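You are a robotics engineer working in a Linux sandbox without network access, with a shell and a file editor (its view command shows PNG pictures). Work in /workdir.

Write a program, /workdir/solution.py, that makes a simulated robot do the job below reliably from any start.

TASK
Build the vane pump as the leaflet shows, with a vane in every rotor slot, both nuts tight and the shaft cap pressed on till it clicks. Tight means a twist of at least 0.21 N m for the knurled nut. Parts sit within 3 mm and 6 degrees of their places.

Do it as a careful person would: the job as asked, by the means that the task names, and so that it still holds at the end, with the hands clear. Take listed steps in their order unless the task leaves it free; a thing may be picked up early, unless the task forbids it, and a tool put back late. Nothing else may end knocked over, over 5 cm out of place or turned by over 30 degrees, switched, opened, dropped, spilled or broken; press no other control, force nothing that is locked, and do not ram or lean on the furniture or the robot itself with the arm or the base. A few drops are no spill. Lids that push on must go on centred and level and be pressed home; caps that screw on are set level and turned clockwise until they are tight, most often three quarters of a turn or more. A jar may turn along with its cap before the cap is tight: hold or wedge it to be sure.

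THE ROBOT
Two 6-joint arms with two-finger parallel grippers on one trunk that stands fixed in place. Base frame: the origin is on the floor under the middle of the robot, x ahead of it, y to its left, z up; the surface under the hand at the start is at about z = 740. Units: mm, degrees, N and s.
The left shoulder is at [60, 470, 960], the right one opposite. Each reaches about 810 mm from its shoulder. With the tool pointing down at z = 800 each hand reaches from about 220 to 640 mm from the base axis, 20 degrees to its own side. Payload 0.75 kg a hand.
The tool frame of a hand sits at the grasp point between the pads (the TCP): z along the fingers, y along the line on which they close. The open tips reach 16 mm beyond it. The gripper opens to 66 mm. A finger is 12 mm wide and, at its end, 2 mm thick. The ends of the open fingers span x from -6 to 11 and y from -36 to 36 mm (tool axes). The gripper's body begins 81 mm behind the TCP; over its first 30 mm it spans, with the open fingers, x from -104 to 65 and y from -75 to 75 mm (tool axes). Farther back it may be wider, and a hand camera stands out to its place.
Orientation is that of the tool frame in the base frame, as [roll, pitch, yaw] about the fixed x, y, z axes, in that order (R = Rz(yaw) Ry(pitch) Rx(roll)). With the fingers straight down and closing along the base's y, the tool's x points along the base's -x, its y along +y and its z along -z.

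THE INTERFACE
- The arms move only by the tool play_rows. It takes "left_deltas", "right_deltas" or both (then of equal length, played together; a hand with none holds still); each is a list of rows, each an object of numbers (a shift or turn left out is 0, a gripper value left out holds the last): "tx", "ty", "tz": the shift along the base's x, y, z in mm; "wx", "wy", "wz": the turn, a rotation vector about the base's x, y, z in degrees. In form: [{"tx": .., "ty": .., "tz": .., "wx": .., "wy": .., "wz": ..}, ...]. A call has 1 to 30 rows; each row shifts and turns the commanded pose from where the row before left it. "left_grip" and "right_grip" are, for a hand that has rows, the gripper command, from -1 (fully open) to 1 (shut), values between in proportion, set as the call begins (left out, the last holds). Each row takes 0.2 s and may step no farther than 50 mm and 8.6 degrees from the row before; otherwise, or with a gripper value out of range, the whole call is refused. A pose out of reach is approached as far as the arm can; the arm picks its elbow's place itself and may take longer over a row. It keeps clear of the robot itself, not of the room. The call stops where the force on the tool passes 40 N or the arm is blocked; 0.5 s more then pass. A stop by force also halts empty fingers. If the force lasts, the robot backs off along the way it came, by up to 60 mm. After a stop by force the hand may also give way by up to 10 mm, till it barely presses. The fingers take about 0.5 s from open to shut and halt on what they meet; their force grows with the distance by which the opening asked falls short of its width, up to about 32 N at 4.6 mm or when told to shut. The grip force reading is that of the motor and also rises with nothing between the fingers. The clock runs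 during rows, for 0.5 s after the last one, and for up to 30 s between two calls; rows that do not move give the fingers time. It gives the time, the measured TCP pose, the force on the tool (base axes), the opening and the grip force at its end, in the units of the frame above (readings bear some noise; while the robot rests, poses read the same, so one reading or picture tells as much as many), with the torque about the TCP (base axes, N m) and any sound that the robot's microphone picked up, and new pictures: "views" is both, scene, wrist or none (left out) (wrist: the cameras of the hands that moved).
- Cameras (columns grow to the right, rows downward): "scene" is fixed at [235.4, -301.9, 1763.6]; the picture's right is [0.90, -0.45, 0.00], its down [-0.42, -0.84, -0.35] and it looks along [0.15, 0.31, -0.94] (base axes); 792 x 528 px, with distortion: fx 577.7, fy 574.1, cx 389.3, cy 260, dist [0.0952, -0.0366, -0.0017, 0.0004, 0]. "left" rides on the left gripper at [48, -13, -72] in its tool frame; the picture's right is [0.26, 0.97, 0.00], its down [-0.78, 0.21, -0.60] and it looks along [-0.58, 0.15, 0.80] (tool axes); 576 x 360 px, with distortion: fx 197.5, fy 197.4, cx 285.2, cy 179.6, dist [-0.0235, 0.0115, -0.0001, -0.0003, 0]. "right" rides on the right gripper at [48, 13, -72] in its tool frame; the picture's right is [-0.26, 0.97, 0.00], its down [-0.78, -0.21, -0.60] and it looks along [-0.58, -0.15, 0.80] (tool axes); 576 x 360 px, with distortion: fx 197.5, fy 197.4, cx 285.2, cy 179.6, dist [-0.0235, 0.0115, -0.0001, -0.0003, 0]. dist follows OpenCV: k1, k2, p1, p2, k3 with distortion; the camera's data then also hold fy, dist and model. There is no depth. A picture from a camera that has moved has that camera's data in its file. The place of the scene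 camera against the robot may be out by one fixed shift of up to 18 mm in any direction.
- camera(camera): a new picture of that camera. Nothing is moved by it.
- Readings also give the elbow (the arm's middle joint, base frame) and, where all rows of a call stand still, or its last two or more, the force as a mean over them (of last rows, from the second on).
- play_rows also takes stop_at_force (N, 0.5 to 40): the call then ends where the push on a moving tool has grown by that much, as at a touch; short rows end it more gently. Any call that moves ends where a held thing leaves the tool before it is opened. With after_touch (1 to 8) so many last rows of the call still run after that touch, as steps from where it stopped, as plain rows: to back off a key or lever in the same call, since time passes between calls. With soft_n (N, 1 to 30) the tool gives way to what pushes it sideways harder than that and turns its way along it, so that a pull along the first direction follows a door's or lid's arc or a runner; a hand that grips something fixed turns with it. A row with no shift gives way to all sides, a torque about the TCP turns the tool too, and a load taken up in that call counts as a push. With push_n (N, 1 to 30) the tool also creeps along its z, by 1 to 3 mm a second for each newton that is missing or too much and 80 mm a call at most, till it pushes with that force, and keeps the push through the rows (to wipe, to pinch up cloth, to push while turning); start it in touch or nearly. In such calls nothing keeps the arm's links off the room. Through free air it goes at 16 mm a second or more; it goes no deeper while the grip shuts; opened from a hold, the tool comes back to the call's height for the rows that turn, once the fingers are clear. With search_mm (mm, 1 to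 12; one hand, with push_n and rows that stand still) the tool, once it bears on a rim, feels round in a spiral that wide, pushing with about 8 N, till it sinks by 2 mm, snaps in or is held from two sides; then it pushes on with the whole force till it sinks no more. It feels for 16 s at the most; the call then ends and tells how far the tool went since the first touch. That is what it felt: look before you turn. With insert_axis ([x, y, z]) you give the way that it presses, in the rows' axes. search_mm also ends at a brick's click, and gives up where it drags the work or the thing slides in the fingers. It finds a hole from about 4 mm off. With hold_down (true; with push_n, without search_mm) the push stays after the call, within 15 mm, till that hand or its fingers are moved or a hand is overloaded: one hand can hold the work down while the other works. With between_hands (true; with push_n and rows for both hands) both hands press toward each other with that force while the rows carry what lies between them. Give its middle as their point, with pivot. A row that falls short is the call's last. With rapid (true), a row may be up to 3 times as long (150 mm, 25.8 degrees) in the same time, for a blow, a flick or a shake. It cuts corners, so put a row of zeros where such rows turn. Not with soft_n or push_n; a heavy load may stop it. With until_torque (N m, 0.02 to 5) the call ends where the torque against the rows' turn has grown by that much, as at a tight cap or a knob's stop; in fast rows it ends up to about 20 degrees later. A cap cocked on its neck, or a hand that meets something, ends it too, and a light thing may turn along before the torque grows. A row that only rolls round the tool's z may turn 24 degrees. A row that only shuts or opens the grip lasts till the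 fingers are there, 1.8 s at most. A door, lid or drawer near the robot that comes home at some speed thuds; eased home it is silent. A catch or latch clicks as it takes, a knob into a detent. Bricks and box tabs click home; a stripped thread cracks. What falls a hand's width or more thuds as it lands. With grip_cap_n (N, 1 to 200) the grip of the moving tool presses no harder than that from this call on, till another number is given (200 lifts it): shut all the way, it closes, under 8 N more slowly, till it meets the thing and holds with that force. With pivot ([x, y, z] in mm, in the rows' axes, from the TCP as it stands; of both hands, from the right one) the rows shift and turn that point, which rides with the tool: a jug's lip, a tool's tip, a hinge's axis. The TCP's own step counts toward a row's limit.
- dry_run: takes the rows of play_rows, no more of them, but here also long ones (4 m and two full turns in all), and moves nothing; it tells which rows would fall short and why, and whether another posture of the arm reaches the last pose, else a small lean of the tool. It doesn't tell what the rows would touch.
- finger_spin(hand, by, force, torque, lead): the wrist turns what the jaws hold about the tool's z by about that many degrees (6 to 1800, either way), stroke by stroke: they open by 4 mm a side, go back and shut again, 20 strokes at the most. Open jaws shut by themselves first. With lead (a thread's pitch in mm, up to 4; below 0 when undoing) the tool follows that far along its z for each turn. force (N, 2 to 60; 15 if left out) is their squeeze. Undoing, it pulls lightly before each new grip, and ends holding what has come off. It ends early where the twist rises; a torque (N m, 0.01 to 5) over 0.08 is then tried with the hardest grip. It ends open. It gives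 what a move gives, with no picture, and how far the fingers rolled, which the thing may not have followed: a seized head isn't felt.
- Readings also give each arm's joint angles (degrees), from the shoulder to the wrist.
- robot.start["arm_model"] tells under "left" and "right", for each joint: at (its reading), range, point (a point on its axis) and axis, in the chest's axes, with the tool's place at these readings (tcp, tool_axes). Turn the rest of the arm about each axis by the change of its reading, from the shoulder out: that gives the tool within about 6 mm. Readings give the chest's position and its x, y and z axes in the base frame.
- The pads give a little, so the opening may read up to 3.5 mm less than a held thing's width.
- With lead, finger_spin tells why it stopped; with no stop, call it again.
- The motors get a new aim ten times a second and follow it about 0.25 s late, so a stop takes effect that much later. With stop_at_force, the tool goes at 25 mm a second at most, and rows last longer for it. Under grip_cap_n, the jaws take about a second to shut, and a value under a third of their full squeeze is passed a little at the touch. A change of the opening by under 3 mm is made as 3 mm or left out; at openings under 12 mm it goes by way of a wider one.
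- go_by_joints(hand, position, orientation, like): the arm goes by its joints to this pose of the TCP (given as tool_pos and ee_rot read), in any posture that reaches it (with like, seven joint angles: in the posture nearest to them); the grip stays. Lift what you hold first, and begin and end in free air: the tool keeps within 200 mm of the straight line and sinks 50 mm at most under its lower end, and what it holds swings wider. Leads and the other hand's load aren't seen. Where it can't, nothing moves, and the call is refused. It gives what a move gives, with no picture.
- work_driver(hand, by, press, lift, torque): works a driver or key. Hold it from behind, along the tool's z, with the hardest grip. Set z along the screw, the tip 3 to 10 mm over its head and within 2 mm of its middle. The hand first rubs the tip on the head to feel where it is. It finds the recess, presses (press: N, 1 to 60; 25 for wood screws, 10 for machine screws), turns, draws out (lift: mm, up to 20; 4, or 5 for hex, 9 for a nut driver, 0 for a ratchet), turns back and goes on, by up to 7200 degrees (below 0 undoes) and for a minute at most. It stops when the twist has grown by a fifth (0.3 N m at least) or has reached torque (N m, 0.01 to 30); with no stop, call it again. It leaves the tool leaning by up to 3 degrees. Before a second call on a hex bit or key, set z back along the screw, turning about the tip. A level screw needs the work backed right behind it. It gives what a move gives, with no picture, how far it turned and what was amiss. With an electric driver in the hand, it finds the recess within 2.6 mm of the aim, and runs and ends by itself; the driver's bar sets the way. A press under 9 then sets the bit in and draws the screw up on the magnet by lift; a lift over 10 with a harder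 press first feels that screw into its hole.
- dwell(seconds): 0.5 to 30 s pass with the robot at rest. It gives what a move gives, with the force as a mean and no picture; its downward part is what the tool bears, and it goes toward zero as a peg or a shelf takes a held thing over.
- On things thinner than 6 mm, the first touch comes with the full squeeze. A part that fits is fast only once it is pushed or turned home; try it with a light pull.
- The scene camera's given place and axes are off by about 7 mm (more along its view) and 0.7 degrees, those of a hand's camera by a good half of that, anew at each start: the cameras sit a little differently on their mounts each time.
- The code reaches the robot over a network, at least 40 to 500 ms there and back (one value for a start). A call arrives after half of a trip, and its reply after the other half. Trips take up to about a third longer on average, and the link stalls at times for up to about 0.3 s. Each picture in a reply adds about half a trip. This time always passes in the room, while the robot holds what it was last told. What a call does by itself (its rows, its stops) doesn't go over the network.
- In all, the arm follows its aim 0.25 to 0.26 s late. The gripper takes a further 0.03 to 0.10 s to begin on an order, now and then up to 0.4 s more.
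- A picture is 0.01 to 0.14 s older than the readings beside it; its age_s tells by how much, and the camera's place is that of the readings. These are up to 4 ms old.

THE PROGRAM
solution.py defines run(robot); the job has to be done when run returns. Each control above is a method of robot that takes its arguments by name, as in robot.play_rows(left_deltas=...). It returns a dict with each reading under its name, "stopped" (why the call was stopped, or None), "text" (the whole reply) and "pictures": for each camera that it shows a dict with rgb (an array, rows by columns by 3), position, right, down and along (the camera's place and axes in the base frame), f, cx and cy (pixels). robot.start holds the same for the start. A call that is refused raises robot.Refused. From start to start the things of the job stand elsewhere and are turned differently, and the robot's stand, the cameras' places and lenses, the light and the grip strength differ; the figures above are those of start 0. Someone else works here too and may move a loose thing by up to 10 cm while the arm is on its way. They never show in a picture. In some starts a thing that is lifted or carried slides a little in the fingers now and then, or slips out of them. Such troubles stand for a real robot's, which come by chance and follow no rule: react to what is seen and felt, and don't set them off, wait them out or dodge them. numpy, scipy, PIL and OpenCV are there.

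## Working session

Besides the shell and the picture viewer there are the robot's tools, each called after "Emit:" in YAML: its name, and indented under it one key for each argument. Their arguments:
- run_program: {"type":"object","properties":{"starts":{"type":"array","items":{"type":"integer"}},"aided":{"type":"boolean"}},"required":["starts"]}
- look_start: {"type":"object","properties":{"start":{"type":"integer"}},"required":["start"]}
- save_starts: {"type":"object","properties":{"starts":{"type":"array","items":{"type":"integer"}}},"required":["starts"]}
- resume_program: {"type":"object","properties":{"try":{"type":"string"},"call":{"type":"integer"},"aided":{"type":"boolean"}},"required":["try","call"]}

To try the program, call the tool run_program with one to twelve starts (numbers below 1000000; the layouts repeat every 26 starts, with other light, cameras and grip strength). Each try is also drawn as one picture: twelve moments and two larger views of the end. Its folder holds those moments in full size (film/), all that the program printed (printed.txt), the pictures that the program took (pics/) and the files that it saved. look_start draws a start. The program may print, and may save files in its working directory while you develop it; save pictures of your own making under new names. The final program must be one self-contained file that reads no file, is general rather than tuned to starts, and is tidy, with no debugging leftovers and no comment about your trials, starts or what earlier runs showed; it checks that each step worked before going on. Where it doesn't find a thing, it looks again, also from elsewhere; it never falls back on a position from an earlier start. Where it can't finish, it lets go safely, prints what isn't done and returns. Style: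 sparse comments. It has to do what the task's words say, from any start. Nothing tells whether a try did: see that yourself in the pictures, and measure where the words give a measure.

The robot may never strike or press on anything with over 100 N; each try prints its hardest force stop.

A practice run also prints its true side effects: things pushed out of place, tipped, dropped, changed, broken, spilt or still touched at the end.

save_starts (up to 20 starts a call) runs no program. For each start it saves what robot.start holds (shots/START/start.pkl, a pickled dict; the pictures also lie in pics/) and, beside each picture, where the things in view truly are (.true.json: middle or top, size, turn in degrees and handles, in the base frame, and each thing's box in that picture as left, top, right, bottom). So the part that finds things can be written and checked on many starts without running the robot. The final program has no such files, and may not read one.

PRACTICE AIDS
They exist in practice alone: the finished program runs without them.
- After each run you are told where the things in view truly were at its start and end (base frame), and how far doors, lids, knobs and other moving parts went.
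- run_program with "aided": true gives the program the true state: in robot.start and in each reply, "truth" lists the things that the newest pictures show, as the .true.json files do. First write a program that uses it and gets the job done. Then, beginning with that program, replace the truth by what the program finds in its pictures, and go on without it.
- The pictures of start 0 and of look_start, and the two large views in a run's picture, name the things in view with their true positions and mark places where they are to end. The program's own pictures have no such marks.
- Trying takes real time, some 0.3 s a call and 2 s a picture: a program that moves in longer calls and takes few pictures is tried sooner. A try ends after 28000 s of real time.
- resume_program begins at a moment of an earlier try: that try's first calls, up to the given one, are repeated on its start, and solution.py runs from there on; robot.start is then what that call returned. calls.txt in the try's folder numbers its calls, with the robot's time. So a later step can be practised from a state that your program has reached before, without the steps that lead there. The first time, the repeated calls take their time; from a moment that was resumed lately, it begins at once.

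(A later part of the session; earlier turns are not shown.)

```bash
cd /workdir; cat src/i_cell.py; cat my/x13.py; cat my/x4.py
```

```text
# ---------------------------------------------------------------- the robot in its room

TABLE_AREA, LEAFLET_AREA = (225, 790, -600, 640), (560, 900, -350, 350)
LEANS = {**dict.fromkeys(PLATES, (9, 9)), **dict.fromkeys((NUT, CAP, ROTOR), (2, 3))}
FIRM, TUMBLED = (0.3, 0.15), (4, 10)
LOOKOUTS = np.array(grid((350, 560), range(-450, 500, 225), [TABLE + 10]))
LEVELS = (0, 10, 15, 18, 26)
FINGER_TONES = (62, 110)
IN_PLACE = (0.2, 0.2, 0.05, 0.3, 0.3, 0.5)


def area_round(point, reach):
    return max(point[0] - reach, TABLE_AREA[0]), point[0] + reach, point[1] - reach, point[1] + reach


class Cell:
    def __init__(self, robot):
        self.robot, self.world = robot, World()
        self.arms = {name: Arm(self, name) for name in SIDES}
        self.clicked = False
        self.take(robot.start)
        self.base, self.tray, self.board, self.leaflet, self.ring, self.cover, self.cap, *self.nuts = (
            Thing(self.world, kind) for kind in (BASE, TRAY, BOARD, LEAFLET, RING, COVER, CAP, NUT, NUT))
        *self.pins, self.shaft, self.rotor = (Thing(self.world, kind) for kind, _ in TRAY_PLACES[:4])
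        self.vanes = [Thing(self.world, VANE) for _ in range(6)]
        self.bronze, self.steel = (Thing(self.world, kind) for kind, _ in BOARD_PLACES)
        self.views, self.gains = {}, {name: exposure(picture) for name, picture in robot.start['pictures'].items()}

    def take(self, reply):
        for arm in self.arms.values():
            arm.take(reply)
        heard = ' '.join(line for line in reply.get('text', '').split('\n') if line.startswith('heard'))
        self.clicked |= 'snap' in heard or 'click' in heard
        return reply

    def other(self, arm):
        return self.arms['left' if arm.name == 'right' else 'right']

    def room(self, *without):
        without += tuple(arm.load for arm in self.arms.values())
        return STAND + Body([(t.kind.shape, t.pose()) for t in self.world.known() if t not in without])

    def snap(self, *arms):
        reply = self.take(self.robot.play_rows(views='wrist', **{arm.name + '_deltas': [{}] for arm in arms}))
        return {arm: reply['pictures'].get(arm.name) or self.robot.camera(camera=arm.name)['pictures'][arm.name]
                for arm in arms}

    def look(self, arms, *focus, jolt=1.0):
        """Takes pictures with the hands' cameras and fits the things in focus, the loads and what lies near."""
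        for t in self.world.things:
            t.score = t.size = 0.0
        loads = [arm.load for arm in self.arms.values() if arm.load]
        for load in loads:
            load.doubt(pinch_doubt(load.M, 0.2 * jolt, 0.6 * jolt))
        for arm, picture in self.snap(*arms).items():
            self.views[arm] = View(picture, self.gains[arm.name])
        for arm in arms:
            self.fit_view(arm, [t.root() for t in focus], loads)

    def fit_view(self, arm, focus, loads):
        view, camera = self.views[arm], arm.hand.camera
        rays = {t: camera.pose()[:3, 3] - t.middle() for t in self.world.known()
                if t.root() is t and t is not self.leaflet and t not in focus + loads}
        near = [t for t, ray in rays.items() if norm(ray) < min(180 + t.kind.radius, 2.2 * ray[2])]
        for lead in sorted(dict.fromkeys(focus + loads), key=lambda t: t.parent is not arm.hand):
            if lead in loads:
                self.world.observe(view, camera, [lead], 0.36 if lead.size < 10 else 0.45,
                                   lambda: lead.doubt(pinch_doubt(lead.M, 3, 7, lead.parent.opening)),
                                   possible=functools.partial(self.may_hold, lead))
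            else:
                wideners = [arm.hand.loosen] + [arm.hand.unlearn] * (lead is self.base)
                self.world.observe(view, camera, self.world.group(lead), 0.4, *wideners)
        for lead in near:
            self.world.observe(view, camera, self.world.group(lead), 0.62)

    def may_hold(self, load, pose):
        """Whether a load may have slid to a pose: it is still between the pads, and its own hand's picture agrees."""
        hand, kind = load.parent, load.kind
        shots = [(self.views[self.arms[hand.name]], inv(hand.camera.pose()), self.world.solids_but(hand.camera, kind))]
        new, old = (fit_shots(kind, M, shots, (0.7, 1))[1] for M in (pose, load.pose()))
        pinch = xf(inv(pose) @ hand.pose(), PINCH)
        log('   slid?', S(local_delta(load.pose(), pose)), '%.2f %.2f' % (new, old), '%.1f' % min(s.distance(pinch) for s in kind.shape.solids))
        return new > old - 0.1 and min(s.distance(pinch) for s in kind.shape.solids) < 5

    def go(self, arm, goal):
        """Takes a hand to goal by a clear way, if there is one."""
        other = arm_body(self.other(arm))
        free = hand_body(max(arm.hand.opening, arm.asked), arm.load).clearance(goal[None], other)[0] > 2
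        if free and arm.burden(arm.hand.joints()) > HEAVY + 10 and (corners := tuck(arm, self.room() + other)):
            arm.follow(joint_path(corners))
        corners = find_way(arm, goal, self.room() + other) if free else None
        if corners is None:
            return False
        if arm.follow(joint_path(corners))['stopped']:
            raise Trouble(f'the {arm.name} hand was stopped on its way')
        if norm(delta(arm.pose(), goal)[:3]) > 4:
            arm.settle(arm.aim)
        return norm(delta(arm.pose(), goal)[:3]) < 30

    def go_home(self, arm):
        return self.go(arm, home_pose(arm.name))

    def get_to(self, arm, goal):
        """Takes a hand to goal, sending the other one home if it is in the way."""
        if self.go(arm, goal):
            return True
        other = self.other(arm)
        return (self.go_home(other) or self.go_home(arm) and self.go_home(other)) and self.go(arm, goal)

    def travel(self, arm, goal):
        if not self.get_to(arm, goal):
            raise Trouble(f'the {arm.name} hand finds no clear way')

    def make_room(self, arm, poses):
        other = self.other(arm)
        if hand_body(OPEN, arm.load).clearance(np.array(poses), arm_body(other)).min() < 2:
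            self.go_home(other)

    def calibrate(self, arm):
        """Fits a hand's camera to its fingers at two openings, against another background if need be."""
        done = 0
        for pose in (home_pose(arm.name), moved(home_pose(arm.name), (60, 0, -40, 0, 15, 0))):
            arm.jump(pose)
            for opening in (OPEN, 22, 44, 56, 32):
                if done < 2:
                    arm.grip(opening, 4)
                    view = View(self.snap(arm)[arm], self.gains[arm.name], FINGER_TONES)
                    done += self.world.calibrate(view, arm.hand)
            arm.grip(OPEN)
            if done:
                return
        raise Trouble(f'the {arm.name} camera does not show its fingers')

    def ground(self, points):
        """The height of what lies uppermost at points of the table."""
        heights = TABLE + np.arange(125)
        columns = (points * (1, 1, 0))[:, None] + np.outer(heights, UP)
        inside = np.any([s.distance(columns) < 0.1 for s in self.room().solids if s.radius > 32], 0)
        return np.where(inside, heights, TABLE).max(-1)

    def sightings(self, view, camera, thing, area, lean, anyhow=False):
        """Where a view may show a thing that stands on the table, or that lies anyhow on anything."""
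        kind, thing.known = thing.kind, False
        twins = [t.middle() for t in self.world.known() if t.kind is kind and t.parent is not self.rotor
                 or kind in (RING, COVER) and t.parent is self.board]
        margin = 25 if kind.colour == 'metal' else 45 * (kind in PLATES and thing.fell)

        def likely(pose):
            middle = xf(pose, kind.middle)
            if any(norm((middle - twin)[:2]) < kind.high[0] + 6 for twin in twins):
                return False
            x, y, _ = xf(inv(self.leaflet.pose()), middle)
            if kind.holds and self.leaflet.known and abs(y) < 212 and x > -margin:
                return False
            if len(levels) == 1:
                return True
            under = self.ground(xf(pose, kind.spots)) - xf(pose, kind.shape.skin)[:, 2].min()
            return under.min() < 4 and under.max() > -4

        levels = [BODY_TOP if kind is BASE else TABLE + 7 if kind in PLATES else TABLE]
        if anyhow and (kind in SMALL or kind in PLATES and thing.fell):
            levels = [*(TABLE + np.array(LEVELS)), *self.ground(self.base.pose()[None, :3, 3])]
        rests = [flat(z=z) @ rest for z in levels for rest in (kind.rests if thing.fell else kind.rests[:1])]
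        return self.world.find(view, camera, kind, rests, area, lean, likely)

    def seek(self, view, camera, thing, area=TABLE_AREA, least=0.5, anyhow=False):
        """Looks for a thing in a view, and enters it."""
        kind, lean = thing.kind, LEANS.get(thing.kind, FIRM)
        found = self.sightings(view, camera, thing, area, lean, anyhow)
        if not found or found[0][0] < least:
            return False
        score, pose, level = found[0]
        if kind in (BASE, BOARD, TRAY) and yaw_of(pose) > 0:
            pose, level = pose @ flat(yaw=180), level @ flat(yaw=180)
        self.world.enter(view, camera, thing, (score, pose, level), lean)
        contents = {TRAY: zip(self.pins + [self.shaft, self.rotor] + self.vanes, TRAY_PLACES),
                    BOARD: zip((self.bronze, self.steel), BOARD_PLACES)}
        for part, (_, M) in contents.get(kind, ()):
            if not part.seen:
                part.put(thing, M, IN_PLACE)
        return True

    def inspect(self, arm, target, distance, apart=None):
        """Brings a hand's camera to look down on target, from another side than apart; False if it has no such view."""
        views, room = viewpoints(arm.name, target, (distance, distance + 40), (50, 65, 80), (14,)), self.room()
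        q, eyes = inverse(arm.name, views), views[:, :3, 3] + views[:, :3, :3] @ CAMERA[arm.name][:3, 3]
        cost = strain(q) + np.nan_to_num(np.abs(q - arm.hand.joints())).max(1) / 100 + 0.6 * views[:, 2, 2]
        if apart is not None:
            alike = (eyes - target) @ (apart - target) / norm(eyes - target, axis=1) / norm(apart - target)
            cost += 8 * np.maximum(alike - 0.6, 0)
        order = np.argsort(cost)[:min((cost < np.inf).sum(), 50)]
        if len(order):
            screens = [s for s in room.solids if s.distance(target) > 0]
            marks = target + np.array(grid((-7, 0, 7), (-7, 0, 7), [1]))
            cost[order] += 2 * crowding(hand_body(OPEN, arm.load).clearance(views[order], room), 20, FAR)
            cost[order] += [3 * hidden(screens, eyes[i], marks).mean() for i in order]
        return any(cost[i] < np.inf and self.get_to(arm, views[i]) for i in sorted(order, key=lambda i: cost[i])[:3])

    def nearest(self, point):
        return self.arms['left' if point[1] > 0 else 'right']

    def look_at(self, point, distance, *focus, apart=None):
        """Looks down on a point with the nearer hand that can, and returns that hand."""
        distance += 0 if self.base.known and self.tray.known else 70
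        for arm in self.nearest(point), self.other(self.nearest(point)):
            if not arm.load and self.inspect(arm, point, distance, apart):
                self.look([arm], *focus)
                return arm
        return None

    def looks_round(self, point, distance, *focus):
        """Looks at a point from one side and then from another; yields the hand that has looked."""
        eye = None
        for _ in range(2):
            if arm := self.look_at(point, distance, *focus, apart=eye):
                eye = arm.hand.camera.pose()[:3, 3]
                yield arm

    def seek_near(self, arm, thing, point, reach, least):
        return self.seek(self.views[arm], arm.hand.camera, thing, area_round(point, reach), least, True)

    def identify(self, arm, thing):
        """Whether a loose plate is the one it is taken for; if the latest picture has another, that is entered."""
        alike = [t for t in (self.ring, self.steel, self.cover) if t.root() is not self.base]
        if thing not in alike or thing.parent:
            return True
        camera, pose = arm.hand.camera, thing.pose()
        shots = [(self.views[arm], inv(camera.pose()), self.world.solids_but(camera, BOARD, RING, STEEL, COVER))]
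        fits = {t: fit_shots(t.kind, pose @ flat(z=thing.kind.spots[0, 2] - t.kind.spots[0, 2]), shots) for t in alike}
        other = max(alike, key=lambda t: fits[t][1])
        log('   identify', *['%s %.2f' % (nm(t), fits[t][1]) for t in alike])
        if fits[other][1] < max(fits[thing][1] + 0.1, 0.65):
            return True
        if not other.known or norm(other.middle() - thing.middle()) > 25:
            other.put(None, fits[other][2], np.zeros(6))
            other.unsettle(3, 5, 5, 3)
        thing.known = thing.seen = False
        return False

    def borne_out(self, thing):
        """Looks at a thing from near, and forgets it if it is neither there nor close by."""
        point = thing.middle()
        thing.unsettle(3, 0, 0, 0)
        arm = self.look_at(point, 150 if thing.kind.holds else 230, thing)
        thing.known = bool(arm) and (thing.score > 0.48 or self.seek_near(arm, thing, point, 70, 0.58))
        return thing.known and self.identify(arm, thing)

    def overviews(self):
        """Pictures from the scene camera, with the arms parked so that each shows what the ones before hid."""
        eye, points = self.world.scene.pose()[:3, 3], np.array(grid(range(260, 700, 30), range(-500, 530, 30), [TABLE]))
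        for _ in range(3):
            if len(points):
                for name, arm in self.arms.items():
                    self.go(arm, min(parks(name), key=lambda pose: shadow(name, pose, eye, points).sum()))
                points = points[np.any([shadow(name, arm.pose(), eye, points) for name, arm in self.arms.items()], 0)]
                yield View(self.robot.camera(camera='scene')['pictures']['scene'], self.gains['scene'])

    def pinpoint(self, thing, point):
        """Looks at a point from two sides, and enters a fallen thing in the pose that both pictures bear out best."""
        kind, shots, guesses, room = thing.kind, [], [], self.room()
        for way, arm in zip((1, -1), self.looks_round(point, 140)):
            view, camera = self.views[arm], arm.hand.camera
            shots.append((view, inv(camera.pose()), self.world.solids_but(camera, BOARD)))
            found = self.sightings(view, camera, thing, area_round(point, 45), TUMBLED, True)
            guesses += [(pose, way) for _, pose, _ in found[:7]]
        body = Body([(kind.shape, np.eye(4))])
        fits = [fit_shots(kind, pose, shots[::way], spread) for pose, way in guesses for spread in ((9, 14), (3, 3))]
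        log('   fits', *['%.0f/%.2f/t%.0f/%.0f' % (f[0], f[1], tilt_of(f[2]), body.clearance(f[2][None], room)[0]) for f in sorted(fits, key=lambda f: -f[0])[:5]])
        sunk = -12 if kind in PLATES else -5
        fits = [f for f in fits if f[1] > 0.5 and sunk < body.clearance(f[2][None], room)[0] < 7]
        if not fits:
            return False
        pose = max(fits, key=lambda f: f[0])[2]
        self.enter_fallen(thing, face_up(kind, pose, shots) if kind in PLATES else pose)
        self.world.observe(view, camera, [thing], 0.45)
        return self.identify(arm, thing)

    def enter_fallen(self, thing, pose):
        """Enters a thing at a pose, level on its ground if it is nearly so; of like ends the handier is its top."""
        kind, point = thing.kind, xf(pose, thing.kind.middle)
        if kind in (PIN, VANE, ROTOR) and pose[:3, 2] @ (shoulder(self.nearest(point).name) - point + 1000 * UP) < 0:
            pose = pose @ frame(kind.height * UP, ry(180))
        if kind.period != 180 and abs(pose[2, 2]) < 0.7:
            pose = pose @ flat(yaw=heading(-pose[2, :2]))
        level = kind.level(pose, self.ground(xf(pose, kind.spots)).max())
        rests = norm(kind.attitude(level) - kind.attitude(pose)) < 0.15 and norm(xf(level, kind.middle) - point) < 4.5
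        thing.put(None, level if rests else pose, np.zeros(6))
        thing.unsettle(*((3, 0.5, 0.7, 3) if rests else (3, 2, 3, 3)))

    def follow_up(self, view, camera, thing, area, least, tried):
        """Looks for a thing in a view and then from near; tried lists the places that proved wrong."""
        if not thing.fell or not thing.kind.holds:
            return self.seek(view, camera, thing, area, least, True) and self.borne_out(thing)
        most = len(tried) + 3
        for score, pose, _ in self.sightings(view, camera, thing, area, TUMBLED, True):
            point = xf(pose, thing.kind.middle)
            if score > least - 0.13 and len(tried) < most and all(norm(point - p) > 22 for p in tried):
                tried.append(point)
                log('   try', S(point, 0), '%.2f' % score)
                if self.pinpoint(thing, point):
                    return True
        return False

    def seek_about(self, thing, point, distance, tried, apart=None):
        arm = self.look_at(point, distance, apart=apart)
        return arm and self.follow_up(self.views[arm], arm.hand.camera, thing, area_round(point, 160), 0.45, tried)

    def comb(self, things):
        """Looks over the table with the hands' cameras for those of some upright things that are missing."""
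        for point in LOOKOUTS:
            missing = [t for t in things if not t.known]
            if missing and (arm := self.look_at(point, 210)):
                for thing in [t for t in missing if self.seek_near(arm, t, point, 160, 0.5)]:
                    self.borne_out(thing)
        return all(thing.known for thing in things)

    def locate(self, thing):
        """Finds a thing anew: round about where it was, then from the scene camera, then all over the table."""
        holder, last, tried = thing.parent, [thing.middle()] if thing.seen else [], []
        if thing.known and holder in (self.tray, self.board):
            self.look_at(last[0], 220, holder)
            if holder.score < 0.4:
                self.locate(holder)
                self.look_at(thing.middle(), 180, thing)
            if thing.score > 0.48:
                return
        thing.known = False
        for point in last:
            point, camera = point * (1, 1, 0) + UP * (TABLE + 20), self.nearest(point).hand.camera
            if (self.seek_about(thing, point, 200, tried)
                    or self.seek_about(thing, point, 250, tried, camera.pose()[:3, 3])):
                return
        if any(self.follow_up(view, self.world.scene, thing, TABLE_AREA, 0.4, tried) for view in self.overviews()):
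            return
        if not holder and not thing.fell and self.comb([thing]):
            return
        thing.fell = True
        for point in sorted(LOOKOUTS, key=lambda p: norm(p - last[0]) if last else 0):
            if self.seek_about(thing, point, 210, tried):
                return
        raise Lost(f'the {thing.kind.name} is nowhere to be seen')

    def survey(self):
        self.world.scene.put(None, View(self.robot.start['pictures']['scene']).pose, (16, 16, 20, 0.7, 0.7, 0.7))
        for arm in self.arms.values():
            self.calibrate(arm)
        holders, loose = (self.tray, self.base, self.board), (self.cover, self.ring, self.cap, *self.nuts)
        for view in self.overviews():
            for thing in (self.leaflet, *holders, *loose):
                if not thing.known:
                    area = LEAFLET_AREA if thing is self.leaflet else TABLE_AREA
                    self.seek(view, self.world.scene, thing, area, 0.55 if thing.kind in LEANS else 0.4)
            if all(thing.known for thing in self.world.things):
                break
        for thing in holders[::-1]:
            if thing.known:
                self.look_at(thing.middle(), 230, thing)
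            if not thing.known or thing.score < 0.4:
                self.locate(thing)
        for plate in (self.cover, self.ring):
            if plate.known:
                self.borne_out(plate)
        self.comb(loose)
        arm = self.other(self.nearest(self.base.middle()))
        if self.inspect(arm, self.base.middle(), 200):
            self.look([arm], self.base)


PLAN={1019:(0,1),207:(0,),158:(0,)}
FAKE={207:[2],158:[4]}
_line=Arm.line
def line(s,goal,step=20.0,free=True,**o):
    f=FAKE.get(START)
    if f and f[0]>0 and s.load and step==8 and sys._getframe(1).f_code.co_name=='pick':
        f[0]-=1;goal=raised(goal,-37);log('FAKE jam')
    return _line(s,goal,step,free,**o)
Arm.line=line
def run(robot):
    c=Builder(Spy(robot))
    try:
        c.prepare();mark(c,'survey')
        log('KNOWN',[(nm(t),S(t.middle(),0)) if t.known else (nm(t),None) for t in c.world.things if not t.parent])
        todo(c,PLAN.get(START,()))
    except Exception: log(traceback.format_exc())
    mark(c,'end')
def todo(c,names=None,first=0):
    for i,(name,step,thing) in enumerate(c.steps()):
        if i>=first and (names is None or i in names):
            try: c.do(name,step,thing)
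            except Exception:
                log('FAILED',name,traceback.format_exc());mark(c,'s%02d'%i);return
            mark(c,'s%02d'%i)
PLAN={}
def run(robot):
    c=Builder(Spy(robot))
    try:
        c.prepare();mark(c,'survey');todo(c,PLAN.get(START));c.withdraw()
    except Exception: log(traceback.format_exc())
    mark(c,'end')
```

```bash
cd /workdir; head -60 runs/051_start21/log.txt | cut -c1-200; ls runs/051_start21/pics | head -50; ls runs/051_start21/
```

```text
   3.5  grip l 66.0 -> 66.0 [-0.5 0.2 -0.3]
   6.4  grip l 22 -> 21.9 [-0.1 0.1 0]
   9.1  grip l 66.0 -> 66.0 [-0.1 0 -0.1]
  12.5  grip r 66.0 -> 66.0 [-0.4 -0.2 -0.2]
  15.2  grip r 22 -> 22.3 [0.8 0.1 -0.3]
  17.7  grip r 66.0 -> 66.0 [-0.8 0 -0.1]
  22.1  mv l 17  [230 640 1020] miss [1 0.9 -2.7] 0.7 Fz -4
  25.4  mv r 12  [250 -170 1060] miss [-0.5 0.6 -2.5] 0.5 Fz -4
  25.4 TEXT taken
  28.9  mv l 1  [230 640 1020] miss [-0.8 -0.4 2.9] 0.5 Fz 0
  35.7  mv r 29  [230 -640 1020] miss [-0.4 -0.4 1.7] 0.8 Fz 2
  35.7 TEXT taken
  37.6  mv l 1  [230 640 1020] miss [-0.1 0.6 -0.3] 0.1 Fz -2
  38.7  mv r 1  [230 -640 1020] miss [1.2 -1.2 -1.7] 0.5 Fz -3
  38.7 TEXT taken
  43.9  mv l 18  [412 324 995] miss [-0.6 0 0.8] 0.1 Fz -1
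  44.8 look 1 l[-14.7 -11.7 1.3] board:0.47/294
  49.9  mv l 18  [230 640 1020] miss [-0.7 -0.1 0.7] 0.1 Fz 0
  56.7  mv r 29  [250 -170 1060] miss [-0.9 -0.2 -0.1] 0.2 Fz -3
  56.7 TEXT taken
  58.3  mv l 1  [230 640 1020] miss [-0.1 0.8 -0.6] 0.3 Fz -2
  65.1  mv r 29  [230 -640 1020] miss [-0.5 -0.2 0.5] 0.3 Fz 1
  65.1 TEXT taken
  66.8  mv l 1  [230 640 1020] miss [0.1 0.6 0.5] 0.2 Fz 1
  67.9  mv r 1  [230 -640 1020] miss [0.4 0 -1.1] 0.1 Fz -3
  67.9 TEXT taken
  71.5  mv r 11  [282 -482 978] miss [0.1 -0.6 1.3] 0.1 Fz 3
  72.4 look 2 r[0 0 0] 
  75.6  mv r 10  [343 -300 978] miss [-1.1 -0.6 -1.6] 0.1 Fz -2
  76.5 look 3 r[0 0 0] 
  78.6  mv r 6  [363 -131 951] miss [0.2 -0.7 0.1] 0.4 Fz -0
  79.5 look 4 r[0 0 0] 
  84.0  mv l 17  [296 344 951] miss [-0.8 1.4 0.3] 0.3 Fz 1
  84.9 look 5 l[0 0 0] 
  87.7  mv l 7  [307 490 942] miss [-0.8 -0.8 -1] 0.5 Fz -2
  88.5 look 6 l[0 0 0] 
  92.0  mv r 11  [574 -452 950] miss [0.5 -1.8 2.8] 0.7 Fz -2
  92.9 look 7 r[0 0 0] 
  95.0  mv r 4  [573 -299 978] miss [0.6 2.3 1.2] 0.4 Fz -3
  95.8 look 8 r[0 0 0] 
  98.2  mv r 5  [539 -129 951] miss [-2.1 2.4 -7.5] 1.1 Fz 0
 100.0 look 9 r[0 0 0] 
 105.5  mv l 21  [600 323 921] miss [-0.3 0.8 4.2] 0.6 Fz -2
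 107.3 look 10 l[0 0 0] 
 109.3  mv l 4  [587 502 942] miss [0.1 1.8 -8.4] 1.1 Fz 1
 111.1 look 11 l[0 0 0] 
 114.8  mv r 13  [363 -462 990] miss [0.6 0.9 -0.2] 0.2 Fz 0
 115.7 look 12 r[0 0 0] 
 118.1  mv r 6  [382 -293 978] miss [-1 -1.1 -1] 0.1 Fz -1
 119.0 look 13 r[0 0 0] 
 121.0  mv r 5  [396 -123 951] miss [-0.1 0.1 1.3] 0.3 Fz -0
 121.9 look 14 r[0 0 0] 
 124.6  mv l 7  [469 279 951] miss [1.9 -0.6 -1.8] 0.2 Fz -2
 125.5 look 15 l[5 -5.3 -2.6] 
 128.2  mv l 7  [421 476 978] miss [0.8 0 1.4] 0.2 Fz -0
 129.1 look 16 l[0 0 0] 
 132.3  mv r 10  [574 -452 950] miss [-0.4 -0.6 3.2] 0.4 Fz -3
 133.2 look 17 r[0 0 0] 
 134.9  mv r 4  [573 -299 978] miss [-0.3 0.7 0.9] 0.3 Fz -3
 135.8 look 18 r[-7 -6.6 -1.7] 
000_left.json
000_left.png
000_right.json
000_right.png
000_scene.json
000_scene.png
003_left.json
003_left.png
006_left.json
006_left.png
011_right.json
011_right.png
013_right.json
013_right.png
019_scene.json
019_scene.png
023_scene.json
023_scene.png
026_scene.json
026_scene.png
029_left.json
029_left.png
034_scene.json
034_scene.png
038_scene.json
038_scene.png
041_scene.json
041_scene.png
043_right.json
043_right.png
046_right.json
046_right.png
048_right.json
048_right.png
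051_left.json
051_left.png
053_left.json
053_left.png
056_right.json
056_right.png
058_right.json
058_right.png
062_right.json
062_right.png
066_left.json
066_left.png
069_left.json
069_left.png
072_right.json
072_right.png
calls.txt
ck
film
film.png
log.txt
moves.pkl
ov
pics
printed.txt
solution.py
st
```

```bash
cd /workdir; cat src/f_world.py; cat src/d_view.py
```

```text
# ---------------------------------------------------------------- what is known, and how well

STATES = 204
FLOOR = np.diag([0.1, 0.1, 0.1, 0.15, 0.15, 0.15]) ** 2
JOINT_ERROR = np.array([0.8, 1.0, 1.0, 2.0, 2.0, 2.5])
JOINT_PLAY = np.array([0.25, 0.35, 0.35, 0.7, 0.7, 0.7])


class Node:
    """A pose under a parent; its error has six entries in the world's covariance."""

    def __init__(self, world, parent=None, M=np.eye(4), sigma=np.zeros(6)):
        self.world, self.index = world, world.claim(self)
        self.put(parent, M, sigma)

    def put(self, parent, M, sigma):
        self.parent, self.M = parent, M
        self.world.P[self.index] = self.world.P[:, self.index] = 0
        self.doubt(sigma)

    def doubt(self, sigma):
        sigma = np.asarray(sigma, float)
        self.world.P[self.index, self.index] += sigma if sigma.ndim == 2 else np.diag(sigma ** 2)

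    def pose(self):
        return self.parent.pose() @ self.M if self.parent else self.M

    def slope(self):
        J = self.parent.slope() if self.parent else np.zeros((6, STATES))
        J[:, self.index] += adjoint(self.pose())
        return J

    def correct(self, dx):
        self.M = self.M @ nudge(dx[self.index])


class Hand:
    """A tool frame: the joints as read, plus a lasting error and a play that changes as they move."""

    def __init__(self, world, name):
        self.world, self.name, self.parent = world, name, None
        self.index, self.play_index = world.claim(self), world.claim()
        self.q, self.offset, self.play = None, np.zeros(6), np.zeros(6)
        self.opening = OPEN
        world.P[self.index, self.index] = np.diag(JOINT_ERROR ** 2)
        world.P[self.play_index, self.play_index] = np.diag(JOINT_PLAY ** 2)
        self.camera = Node(world, self, CAMERA[name], (2.5, 3.2, 5.5, 0.35, 0.35, 0.35))

    def read(self, q, opening):
        if self.q is not None:
            step = np.abs(q - self.q)
            self.forget(np.where(step > 0.05, step, 0).clip(0, 1.5) / 40 + norm(step) / 70)
        self.q, self.opening = q, opening

    def forget(self, amount):
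        keep, P, i = np.exp(-amount * np.ones(6)), self.world.P, self.play_index
        self.play *= keep
        P[i] *= keep[:, None]
        P[:, i] *= keep
        P[i, i] += np.diag(JOINT_PLAY ** 2 * (1 - keep ** 2))

    def loosen(self):
        self.world.P[self.play_index, self.play_index] += np.diag(1.5 * JOINT_PLAY) ** 2

    def unlearn(self):
        self.world.P[self.index, self.index] += np.diag(JOINT_ERROR) ** 2

    def error(self):
        return self.offset + self.play

    def joints(self):
        return self.q + self.error()

    def pose(self):
        return forward(self.name, self.joints())

    def slope(self):
        J = np.zeros((6, STATES))
        J[:, self.index] = J[:, self.play_index] = jacobian(self.name, self.joints(), np.zeros(3))
        return J

    def correct(self, dx):
        self.offset += dx[self.index]
        self.play += dx[self.play_index]

    def shape(self):
        return hand_shape(round(self.opening))


class Thing(Node):
    def __init__(self, world, kind):
        super().__init__(world)
        self.kind, self.known, self.seen, self.fell = kind, False, False, False
        self.score = self.size = 0.0
        world.things.append(self)

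    def put(self, parent, M, sigma):
        super().put(parent, M, sigma)
        self.known = self.seen = True

    def root(self):
        return self.parent.root() if isinstance(self.parent, Thing) else self

    def middle(self):
        return xf(self.pose(), self.kind.middle)

    def oriented(self):
        """Whether a turn about the vertical shows on it."""
        return bool(self.kind.period) or abs(self.pose()[2, 2]) < 0.7

    def unsettle(self, across, height, tilt, yaw):
        self.doubt(lying_doubt(self.pose(), across, height, tilt, yaw * self.oriented()))

    def solids(self, M=np.eye(4)):
        M = M @ self.pose()
        return [s.at(M) for s in self.kind.shape.solids]


class World:
    """Poses of hands, cameras and things, kept in one Kalman filter that is fed with edges."""

    def __init__(self):
        self.P, self.nodes, self.used, self.things = np.zeros((STATES, STATES)), [], 0, []
        self.hands = {name: Hand(self, name) for name in SIDES}
        self.scene = Node(self)

    def claim(self, node=None):
        self.nodes += [node] if node else []
        self.used += 6
        return slice(self.used - 6, self.used)

    def known(self):
        return [t for t in self.things if t.known]

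    def correct(self, dx):
        for node in self.nodes:
            node.correct(dx)

    def relative(self, camera, node):
        """The node's pose in the camera's frame, and its slope by the state in the node's own axes."""
        pose = node.pose()
        return inv(camera.pose()) @ pose, adjoint(inv(pose)) @ (node.slope() - camera.slope())

    def screens(self, camera):
        """Solids in the camera's frame, by their owner."""
        back = inv(camera.pose())
        out = {t: t.solids(back) for t in self.known()}
        for hand in self.hands.values():
            solids, M = hand.shape().solids, back @ hand.pose()
            out[hand] = [s.at(M, 0.9) for s in solids[:4]] if camera.parent is hand else [s.at(M, 1.5) for s in solids]
        return out

    def solids_but(self, camera, *kinds):
        return [s for owner, solids in self.screens(camera).items()
                if getattr(owner, 'kind', None) not in kinds for s in solids]

    def sights(self, view, camera, things):
        screens, back = self.screens(camera), inv(camera.pose())
        out = {}
        for t in things:
            M = back @ t.pose()
            if view.shows(xf(M, t.kind.shape.skin[::3])).any():
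                others = [s for owner, solids in screens.items() if owner is not t for s in solids]
                sight = Sight.of(view, t.kind.shape, M, others)
                if len(sight.P) >= 4:
                    out[t] = sight
        return out

    def absorb(self, camera, lead, M, sights):
        """Takes in the edges of the sights, starting with lead at pose M in the camera."""
        now, A = self.relative(camera, lead)
        total = self.P @ A.T @ np.linalg.solve(A @ self.P @ A.T + FLOOR * 0.1, local_delta(now, M))
        self.correct(total)
        sights = sights()
        if not sights:
            self.correct(-total)
            return sights
        for spread in (1.6, 1.3, 1.0, 1.0):
            rows, pulls = [], []
            for node, sight in sights.items():
                M, A = self.relative(camera, node)
                H, g = sight.terms(M, spread)
                soften = np.linalg.inv(np.eye(6) + H @ FLOOR)
                rows.append((A, soften @ H @ A))
                pulls.append(soften @ g)
            A, HA = (np.vstack(part) for part in zip(*rows))
            gain = np.linalg.solve(np.eye(len(A)) + A @ self.P @ HA.T, A @ self.P).T
            dx = gain @ (np.concatenate(pulls) + HA @ total) - total
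            self.correct(dx)
            total += dx
        self.P -= gain @ HA @ self.P
        self.P = (self.P + self.P.T) / 2
        return sights

    def match(self, view, camera, group):
        """Where a view has a group of things that lie firmly together: (the first one's pose, score, size), or None."""
        sights, lead = self.sights(view, camera, group), group[0]
        if sum(s.size for s in sights.values()) < 7:
            return None
        M, A = self.relative(camera, lead)
        inner = {t: inv(lead.pose()) @ t.pose() for t in sights}
        whole = Sight(view, np.vstack([xf(inner[t], s.P) for t, s in sights.items()]),
                      np.vstack([s.D @ inner[t][:3, :3].T for t, s in sights.items()]),
                      np.concatenate([s.weight for s in sights.values()]), lead.kind.edge_colour)
        return *whole.search(M, A @ self.P @ A.T + FLOOR), whole.size

    def accept(self, view, camera, group, M):
        for t, sight in self.absorb(camera, group[0], M, lambda: self.sights(view, camera, group)).items():
            score = sight.score(self.relative(camera, t)[0])
            t.score = (t.score * t.size + score * sight.size) / (t.size + sight.size)
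            t.size += sight.size

    def observe(self, view, camera, group, least, *wideners, possible=lambda pose: True):
        """Fits a group to a view. If it fits poorly, each widener makes room for a clearly better, possible fit."""
        found = self.match(view, camera, group)
        for widen in wideners:
            if found and found[1] < least + 0.15:
                before = self.P.copy()
                widen()
                wider = self.match(view, camera, group)
                if (wider and wider[1] > max(found[1], least + 0.03) + max(0.12, 2 / wider[2])
                        and possible(camera.pose() @ wider[0])):
                    found = wider
                else:
                    self.P[:] = before
        if found and found[1] > least:
            self.accept(view, camera, group, found[0])
        return bool(found) and found[1] > least

    def group(self, lead):
        return [lead] + [t for t in self.known() if t is not lead and t.root() is lead]

    def calibrate(self, view, hand):
        """Finds where a hand's camera sits from the outline of its fingers."""
        shape, view.faint = hand_shape(round(hand.opening, 1)), 5.0
        M, A = self.relative(hand.camera, hand)
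        keep = view.shows(xf(M, shape.P))
        sight = Sight(view, shape.P[keep], shape.D[keep], np.ones(keep.sum()))
        cov = A @ self.P @ A.T
        wide = min(max(2 * sight.blur(M, cov), 2), 14)
        poses = [sight.settle(M, M, cov, np.geomspace(spread, 1.2, 14)) for spread in (wide, wide / 2)]
        M = max(poses + [sight.search(M, cov)[0]], key=sight.score)
        if sight.score(M) < 0.68:
            return False
        self.absorb(hand.camera, hand, M, lambda: {hand: sight})
        return True

    def candidates(self, view, camera, kind, rest, area, count):
        """Poses, turned about the vertical from rest, where the picture has the kind's colour: (value, pose)."""
        spots, skin = xf(rest, kind.spots), xf(rest, kind.shape.skin)
        spots = spots[spots[:, 2] < TABLE + 30] if kind is LEAFLET else spots
        level, spots = spots[:, 2].mean(), spots[:, :2]
        step = float(np.clip(kind.radius / 14, 1.5, 5))
        pad = norm(skin[:, :2], axis=1).max() + 14
        x, y = np.meshgrid(np.arange(area[0] - pad, area[1] + pad, step), np.arange(area[2] - pad, area[3] + pad, step))
        points, eye = np.stack([x, y, 0 * x + level], -1), camera.pose()[:3, 3]
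        C = xf(inv(camera.pose()), points)
        like = np.where(view.shows(C), view.sample(view.likeness(kind.colour), C), 0.25).astype(np.float32)
        lit = like > 0.3
        behind = C[lit] * (eye[2] - TABLE) / (eye[2] - level)
        like[lit] *= 1 - 0.6 * hidden(self.solids_but(camera, BOARD, TRAY), np.zeros(3), behind)
        like = cv2.GaussianBlur(like, (0, 0), 1.0)
        ground = view.ground_edges(xf(inv(camera.pose()), points)) if kind is BRONZE else None
        rim = np.array([(skin[np.argmax(skin @ d)] + 11 * d)[:2] for d in FACES[:16]])
        if kind is LEAFLET:
            rim = np.r_[spots - (22, 0), [(4, -222), (4, 222)] * 2]
        period = kind.period if tilt_of(rest) < 10 or tilt_of(rest) > 170 else 360
        yaws = np.arange(-30, 31, 5) if kind is LEAFLET else np.arange(0, period, 10 if kind.radius > 80 else 15) - 180
        best, best_yaw, n = np.full(like.shape, -1, np.float32), np.zeros(like.shape), int(pad / step) + 4
        for yaw in yaws if len(yaws) else [0]:
            kernel = np.zeros((2 * n + 1,) * 2, np.float32)
            for P, weight in ((spots, 1), (rim, -0.7)):
                u, v = (P @ rz(yaw)[:2, :2].T / step + n + 0.5).astype(int).T
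                np.add.at(kernel, (v, u), weight / len(P))
            value = cv2.filter2D(like, -1, kernel)
            if kind is BRONZE:
                value = 0.4 * value + outline_match(ground, kind.shape.P @ rz(yaw).T, kind.shape.D @ rz(yaw).T, step, n)
            best_yaw[value > best] = yaw
            best = np.maximum(best, value)
        inside = (x > area[0]) & (x < area[1]) & (y > area[2]) & (y < area[3])
        v, u = np.nonzero((best >= cv2.dilate(best, np.ones((9, 9)))) & inside & (best > 0.16))
        return [(best[v[i], u[i]], flat(x[v[i], u[i]], y[v[i], u[i]], 0, best_yaw[v[i], u[i]]) @ rest)
                for i in np.argsort(-best[v, u])[:count]]

    def find(self, view, camera, kind, rests, area, lean, likely, count=6):
        """Looks for a thing within area: a list of (score, pose, the level pose it was sought from), the best first.

        rests are the ways it may lie, lean is the spread of its height and tilt, likely tells where it can be."""
        back, eye = inv(camera.pose()), camera.pose()[:3, 3]
        screens, found = self.solids_but(camera, BOARD), []
        for rest in rests:
            places = [c for c in self.candidates(view, camera, kind, rest, area, count) if likely(c[1])]
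            if kind in PLATES:
                places += [(value, pose @ flat(yaw=yaw)) for value, pose in places[:2] for yaw in (45, 90, 135)]
            for value, pose in places:
                ray = (pose[:3, 3] - eye) / (pose[2, 3] - eye[2])
                J = adjoint(frame(-pose[:3, 3])) @ camera.slope()
                unsure = np.diag(J @ self.P @ J.T)
                cov = np.diag([3.5, 3.5, 0, lean[1], lean[1], 6 if kind.period or abs(rest[2, 2]) < 0.7 else 0]) ** 2
                cov[:3, :3] += np.outer(ray, ray) * (lean[0] ** 2 + unsure[2])
                cov[3:5, 3:5] += np.diag(unsure[3:5])
                back_turn = adjoint(frame(R=pose[:3, :3].T))
                cov, M = back_turn @ cov @ back_turn.T, back @ pose
                sight = Sight.of(view, kind.shape, M, screens, 160)
                if len(sight.P) < 6:
                    continue
                prior, M = M, sight.search(M, cov)[0]
                sight = Sight.of(view, kind.shape, M, screens)
                if len(sight.P) < 6:
                    continue
                M = sight.settle(M, prior, cov, (1.5, 1.2, 1.0))
                share = min(sight.size / max(Sight.of(view, kind.shape, M, (), 100).size, 1) * 1.4, 1)
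                score = sight.score(M) * np.sqrt(colour_score(view, kind, M, screens) * share * min(value + 0.45, 1))
                found.append((score, camera.pose() @ M, pose))
        return sorted(found, key=lambda f: -f[0])

    def enter(self, view, camera, thing, found, lean):
        """Enters a thing where find saw it."""
        _, pose, level = found
        spin = heading((pose[:3, :3] @ level[:3, :3].T)[:, 0])
        level = frame((*pose[:2, 3], level[2, 3]), rz(spin) @ level[:3, :3])
        thing.put(None, level, np.zeros(6))
        thing.unsettle(30, *lean, 15)
        self.accept(view, camera, [thing], inv(camera.pose()) @ pose)


def colour_score(view, kind, M, screens):
    C = xf(M, kind.spots)
    C = C[view.shows(C) & ~hidden(screens, np.zeros(3), C)]
    return view.sample(view.likeness(kind.colour), C).mean() if len(C) >= 0.25 * len(kind.spots) else 0.0


def fit_shots(kind, pose, shots, spread=(9, 14)):
    """Fits a thing, from about pose, to shots (view, the room's pose in its camera, screens): evidence, score, pose."""
    about = adjoint(frame(kind.middle))
    cov, slack = (about @ np.diag([mm] * 3 + [deg] * 3) ** 2 @ about.T for mm, deg in (spread, (1.3, 1)))
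    marks = []
    for view, back, screens in shots * 2:
        sight = Sight.of(view, kind.shape, back @ pose, screens, colour=kind.edge_colour)
        if len(sight.P) < 6:
            return 0.0, 0.0, pose
        M, score = sight.search(back @ pose, cov)
        pose, cov = inv(back) @ M, np.linalg.inv(np.linalg.inv(cov) + 0.5 * sight.terms(M, 1.0)[0]) + slack
        marks.append((score * min(colour_score(view, kind, M, screens) + 0.4, 1), sight.size))
    scores, sizes = np.array(marks[len(shots):]).T
    return (scores - 0.4) @ sizes, scores.min(), pose


def face_up(kind, pose, shots):
    """A plate's pose, turned over if the shots have its wider holes where the dowels go."""
    radii, height, wider = np.arange(1.5, 7.6, 0.25), kind.spots[0, 2], 0.0
    spokes = np.array([np.outer(radii, rz(a)[:, 0]) for a in range(0, 360, 15)])
    for view, back, screens in shots:
        M = Sight.of(view, kind.shape, back @ pose, screens).search(back @ pose, np.diag([3, 3, 3, 2, 2, 2]) ** 2)[0]
        eye = inv(M)[:3, 3]
        for places in zip(STUDS, DOWELS):
            C = np.array([xf(M, spokes + (*place, height * (eye[2] > 0))) for place in places])
            if view.shows(C).all() and not hidden(screens, np.zeros(3), C[:, ::3, -1].reshape(-1, 3)).any():
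                edges = norm(view.sample(view.energy, C), axis=-1) + 1e-6
                stud, dowel = (edges @ radii / edges.sum(-1)).mean(-1)
                wider += (stud - dowel) * (eye[2] / norm(eye)) ** 2
                log('   holes %.2f' % (stud - dowel), '%.2f' % (eye[2] / norm(eye)))
    return pose if wider > 0 or wider == 0 and pose[2, 2] > 0 else pose @ frame(UP * height, ry(180))


def outline_match(field, P, D, step, n):
    """How well the top edges of the samples P, D lie on a field of edge directions, for each shift."""
    top = P[:, 2] > P[:, 2].max() - 1
    kernel = np.zeros((2 * n + 1, 2 * n + 1, 2), np.float32)
    (u, v), (dx, dy) = (P[top, :2] / step + n + 0.5).astype(int).T, D[top, :2].T
    np.add.at(kernel, (v, u), np.c_[dy * dy - dx * dx, -2 * dx * dy] / top.sum())
    return 2 * sum(cv2.filter2D(field[..., k], -1, kernel[..., k]) for k in (0, 1))


def lying_doubt(pose, across, height, tilt, yaw):
    """Covariance in a pose's own axes from spreads in the room's axes."""
    A = adjoint(frame(R=pose[:3, :3].T))
    return A @ np.diag([across, across, height, tilt, tilt, yaw]) ** 2 @ A.T


# ---------------------------------------------------------------- pictures

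def log_colours(rgb):
    """log(red / green), log(blue / green) and log(green) of each pixel, and which pixels show the green table."""
    r, g, b = cv2.split(np.log(cv2.GaussianBlur(np.float32(rgb), (0, 0), 0.7) + 4))
    r, b = r - g, b - g
    return r, b, g, (r + b < -0.3) & (np.abs(r - b) < 0.55) & (g > 3.7)


def exposure(picture):
    """The factor that brings a camera's pictures to a common brightness."""
    _, _, g, table = log_colours(picture['rgb'])
    return float(np.exp(TABLE_SHADE - np.median(g[table]))) if table.mean() > 0.06 else 1.0


class View:
    """One picture: its lens, its stated pose and its fields of edges and colours."""

    def __init__(self, picture, gain=1.0, tones=(0, 999)):
        self.rgb = np.float32(picture['rgb']) * gain
        self.size = np.array(self.rgb.shape[1::-1])
        u, _, vt = np.linalg.svd(np.array([picture['right'], picture['down'], picture['along']], float).T)
        self.pose = frame(picture['position'], u @ vt)
        self.K = np.array([[picture['f'], 0, picture['cx']],
                           [0, picture.get('fy', picture['f']), picture['cy']], [0, 0, 1]], float)
        self.dist = np.array(picture.get('dist', np.zeros(5)), float)
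        self.limit = (self.rays([(0, 0), self.size])[:, :2] ** 2).sum(1).max() * 1.1
        soft = cv2.GaussianBlur(np.sqrt(np.clip(self.rgb, *tones) + 10) * 16, (0, 0), 0.75)
        gx, gy = (cv2.Scharr(soft, -1, *d, scale=1 / 32) for d in ((1, 0), (0, 1)))
        self.energy = np.dstack([(gx * gx - gy * gy).sum(2), (2 * gx * gy).sum(2)])
        strength = np.hypot(self.energy[..., 0], self.energy[..., 1])
        self.faint = max(2.6 * np.sqrt(np.median(strength[::3, ::3])), 3.0)
        self.field = self.energy / (strength + (1.5 * self.faint) ** 2)[..., None]
        self.colours = {}

    def tints(self):
        """Each pixel's colour, less the camera's cast as it shows on the green table."""
        r, b, g, table = log_colours(self.rgb)
        if table.mean() > 0.06:
            r, b = r - np.median(r[table]) + TABLE_TINT[0], b - np.median(b[table]) + TABLE_TINT[1]
        return r, b, g

    def likeness(self, colour):
        if colour not in self.colours:
            off = sum(((c - m) / s) ** 2 for c, m, s in zip(self.tints, *COLOURS[colour]))
            self.colours[colour] = 1 / (1 + (off / 4) ** 3)
        return self.colours[colour]

    def at(self, image, uv):
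        uv = np.clip(uv + 0.5, 0, self.size - 1).astype(int)
        return image[uv[..., 1], uv[..., 0]]

    def sample(self, image, C):
        return self.at(image, self.pixels(C))

    def ground_edges(self, C):
        """The field of edge directions in the axes of a grid of points C."""
        uv = self.pixels(C)
        e = self.sample(cv2.GaussianBlur(self.field, (0, 0), 1.0), C) * self.shows(C)[..., None]
        half = np.arctan2(e[..., 1], e[..., 0]) / 2
        nx, ny = ((np.gradient(uv, axis=k) * np.stack([np.cos(half), np.sin(half)], -1)).sum(-1) for k in (1, 0))
        out = np.dstack([nx * nx - ny * ny, 2 * nx * ny]) * (norm(e, axis=-1) / (nx * nx + ny * ny + 1e-9))[..., None]
        return cv2.GaussianBlur(out.astype(np.float32), (0, 0), 0.7)

    def pixels(self, C):
        z = np.maximum(C[..., 2], 1e-3)
        x, y = C[..., 0] / z, C[..., 1] / z
        r = np.minimum(x * x + y * y, self.limit)
        k1, k2, p1, p2, k3 = self.dist
        g = 1 + r * (k1 + r * (k2 + r * k3))
        return np.stack([self.K[0, 0] * (x * g + 2 * p1 * x * y + p2 * (r + 2 * x * x)) + self.K[0, 2],
                         self.K[1, 1] * (y * g + p1 * (r + 2 * y * y) + 2 * p2 * x * y) + self.K[1, 2]], -1)

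    def rays(self, uv):
        n = cv2.undistortPoints(np.array(uv, float).reshape(-1, 1, 2), self.K, self.dist)[:, 0]
        return np.c_[n, np.ones(len(n))]

    def shows(self, C):
        uv = self.pixels(C)
        return (C[..., 2] > 15) & (uv > 3).all(-1) & (uv < self.size - 4).all(-1)

    def normals(self, C, D):
        """Pixels of edge samples, the edges' normals there and the pixel length each stands for."""
        uv, ahead = self.pixels(np.stack([C, C + 0.05 * D]))
        t = (ahead - uv) * 20
        length = norm(t, axis=-1) + 1e-9
        return uv, t[..., ::-1] * (1, -1) / length[..., None], length * SPACING

    def edges_near(self, uv, n, spread):
        """Offset along n of the likeliest edge near each pixel, and the trust in it."""
        reach = int(2.2 * spread + 2)
        d = np.arange(-reach, reach + 0.1, 0.5)
        at = (uv[:, None] + d[None, :, None] * n[:, None]).astype(np.float32)
        e = cv2.remap(self.energy, at[..., 0], at[..., 1], cv2.INTER_CUBIC)
        g = np.sqrt(np.maximum(e[..., 0] * (n[:, :1] ** 2 - n[:, 1:] ** 2) + e[..., 1] * 2 * n[:, :1] * n[:, 1:], 0))
        a, b, c = g[:, :-2], g[:, 1:-1], g[:, 2:]
        peak = (b >= a) & (b > c)
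        offset = d[1:-1] + peak * 0.25 * (a - c) / np.minimum(a - 2 * b + c, -1e-6)
        trust = peak * b * b / (b * b + self.faint ** 2) * np.exp(-0.5 * (offset / spread) ** 2)
        pick = np.arange(len(uv)), (trust * (b + 3 * self.faint) ** 0.3).argmax(1)
        return offset[pick], trust[pick]


class Sight:
    """Edge samples P, D of a thing that should show in a view; M below is its pose in the camera.

    If a colour is given, the edges should have it on one side at least."""

    def __init__(self, view, P, D, weight, colour=None):
        self.view, self.P, self.D, self.weight, self.colour = view, P, D, weight, colour
        self.size = weight.sum()

    @classmethod
    def of(cls, view, shape, M, screens=(), most=300, colour=None):
        """screens are solids, in the camera's frame, that may hide the shape."""
        eye = inv(M)[:3, 3]
        P, D = shape.outline(eye)
        keep = view.shows(xf(M, P)) & ~hidden(shape.solids, eye, P)
        P, D = P[keep], D[keep]
        length = view.normals(xf(M, P), D @ M[:3, :3].T)[2]
        step = max(2.0, length.sum() / most)
        keep = np.diff(np.floor(np.cumsum(length) / step), prepend=0) > 0
        keep[keep] = ~hidden(screens, np.zeros(3), xf(M, P[keep]))
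        return cls(view, P[keep], D[keep], np.clip(length[keep], step, max(step, 6.0)) / 4, colour)

    def project(self, M):
        return self.view.normals(xf(M, self.P), self.D @ M[:3, :3].T)[:2]

    def score(self, M, spread=1.0):
        """Share of the edges that the picture bears out."""
        if len(self.P) < 4:
            return 0.0
        uv, n = self.project(M)
        score = np.average(self.view.edges_near(uv, n, spread)[1], weights=self.weight)
        if self.colour:
            sides = self.view.at(self.view.likeness(self.colour), np.array([uv + 2 * n, uv - 2 * n]))
            score *= min(np.average(sides.max(0), weights=self.weight) + 0.12, 1)
        return score

    def slopes(self, M, n):
        """How far each sample moves along n for a small shift and turn of the thing in its own axes."""
        C = xf(M, self.P)
        a = n * self.view.K[[0, 1], [0, 1]] / C[:, 2:]
        a = np.c_[a, -(a * C[:, :2]).sum(1) / C[:, 2]] @ M[:3, :3]
        return np.c_[a, np.cross(self.P, a) * DEG]

    def blur(self, M, cov):
        """How many pixels the edges may be off, given the pose's covariance."""
        J = self.slopes(M, self.project(M)[1])
        return np.sqrt(np.percentile(((J @ cov) * J).sum(1), 80).clip(0))

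    def terms(self, M, spread):
        uv, n = self.project(M)
        offset, trust = self.view.edges_near(uv, n, spread)
        J = self.slopes(M, n)
        w = trust * self.weight / (0.6 + 0.5 * spread ** 2)
        return J.T @ (J * w[:, None]), J.T @ (w * offset)

    def settle(self, M, prior, cov, spreads):
        """Pose near M that fits the edges best, drawn toward prior by its covariance."""
        for spread in spreads:
            H, g = self.terms(M, spread)
            M = M @ nudge(np.linalg.solve(np.eye(6) + cov @ H, cov @ g - local_delta(prior, M)))
        return M

    def shifts(self, M, reach, count=3):
        """Poses like M, shifted in the picture by up to reach, that lie best on its edges: (score, pose)."""
        uv, n = self.project(M)
        field = cv2.copyMakeBorder(self.view.field, reach, reach, reach, reach, cv2.BORDER_CONSTANT)
        windows = np.lib.stride_tricks.sliding_window_view(field, (2 * reach + 1,) * 2, axis=(0, 1))
        u, v = np.clip(uv.round(), 0, self.view.size - 1).astype(int).T
        direction = np.c_[n[:, 0] ** 2 - n[:, 1] ** 2, 2 * n[:, 0] * n[:, 1]] * (self.weight / self.size)[:, None]
        total = cv2.GaussianBlur(np.tensordot(direction.astype(np.float32), windows[v, u], 2), (0, 0), 0.9)
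        v, u = np.nonzero(total >= cv2.dilate(total, np.ones((5, 5))))
        found, middle = [], uv.mean(0)
        for i in np.argsort(-total[v, u])[:count]:
            a, b = (r / norm(r) for r in self.view.rays([middle, middle + (u[i] - reach, v[i] - reach)]))
            found.append((total[v[i], u[i]], frame(R=turn(np.cross(a, b) / DEG)) @ M))
        return found

    def search(self, prior, cov, tries=4):
        """The pose within the prior's covariance that the picture bears out best, and its score."""
        blur, starts = self.blur(prior, cov), [prior]
        information = np.linalg.inv(cov + np.eye(6) * 1e-3)

        def surprise(M):
            d = local_delta(prior, M)
            return d @ information @ d

        if blur > 1.6:
            J = self.slopes(prior, self.project(prior)[1])
            n = self.project(prior)[1]
            J -= n @ np.linalg.lstsq(n, J, rcond=1e-3)[0]
            root = np.linalg.cholesky(cov + np.eye(6) * 1e-6)
            _, warp, modes = np.linalg.svd(J @ root / np.sqrt(len(J)), full_matrices=False)
            steps = [np.linspace(-2.2, 2.2, 2 * min(int(w / 1.3), most) + 1) if w > 1.3 else [0]
                     for w, most in zip(warp, (3, 1))]
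            found = []
            for a in itertools.product(*steps):
                for value, M in self.shifts(prior @ nudge(root @ modes[:2].T @ a), int(min(3 * blur + 2, 45))):
                    found.append((value - 0.004 * np.dot(a, a), M))
            starts += [M for _, M in sorted(found, key=lambda f: -f[0])[:tries]]
        wide = min(max(blur, 1.3), 3.0)
        poses = [self.settle(M, prior, cov, (wide, wide, 0.5 * wide + 0.6, 1.3, 1.1)) for M in starts]
        scores = [self.score(M) - surprise(M) * min(0.006, 0.25 / self.size) for M in poses]
        return poses[int(np.argmax(scores))], max(scores)
```

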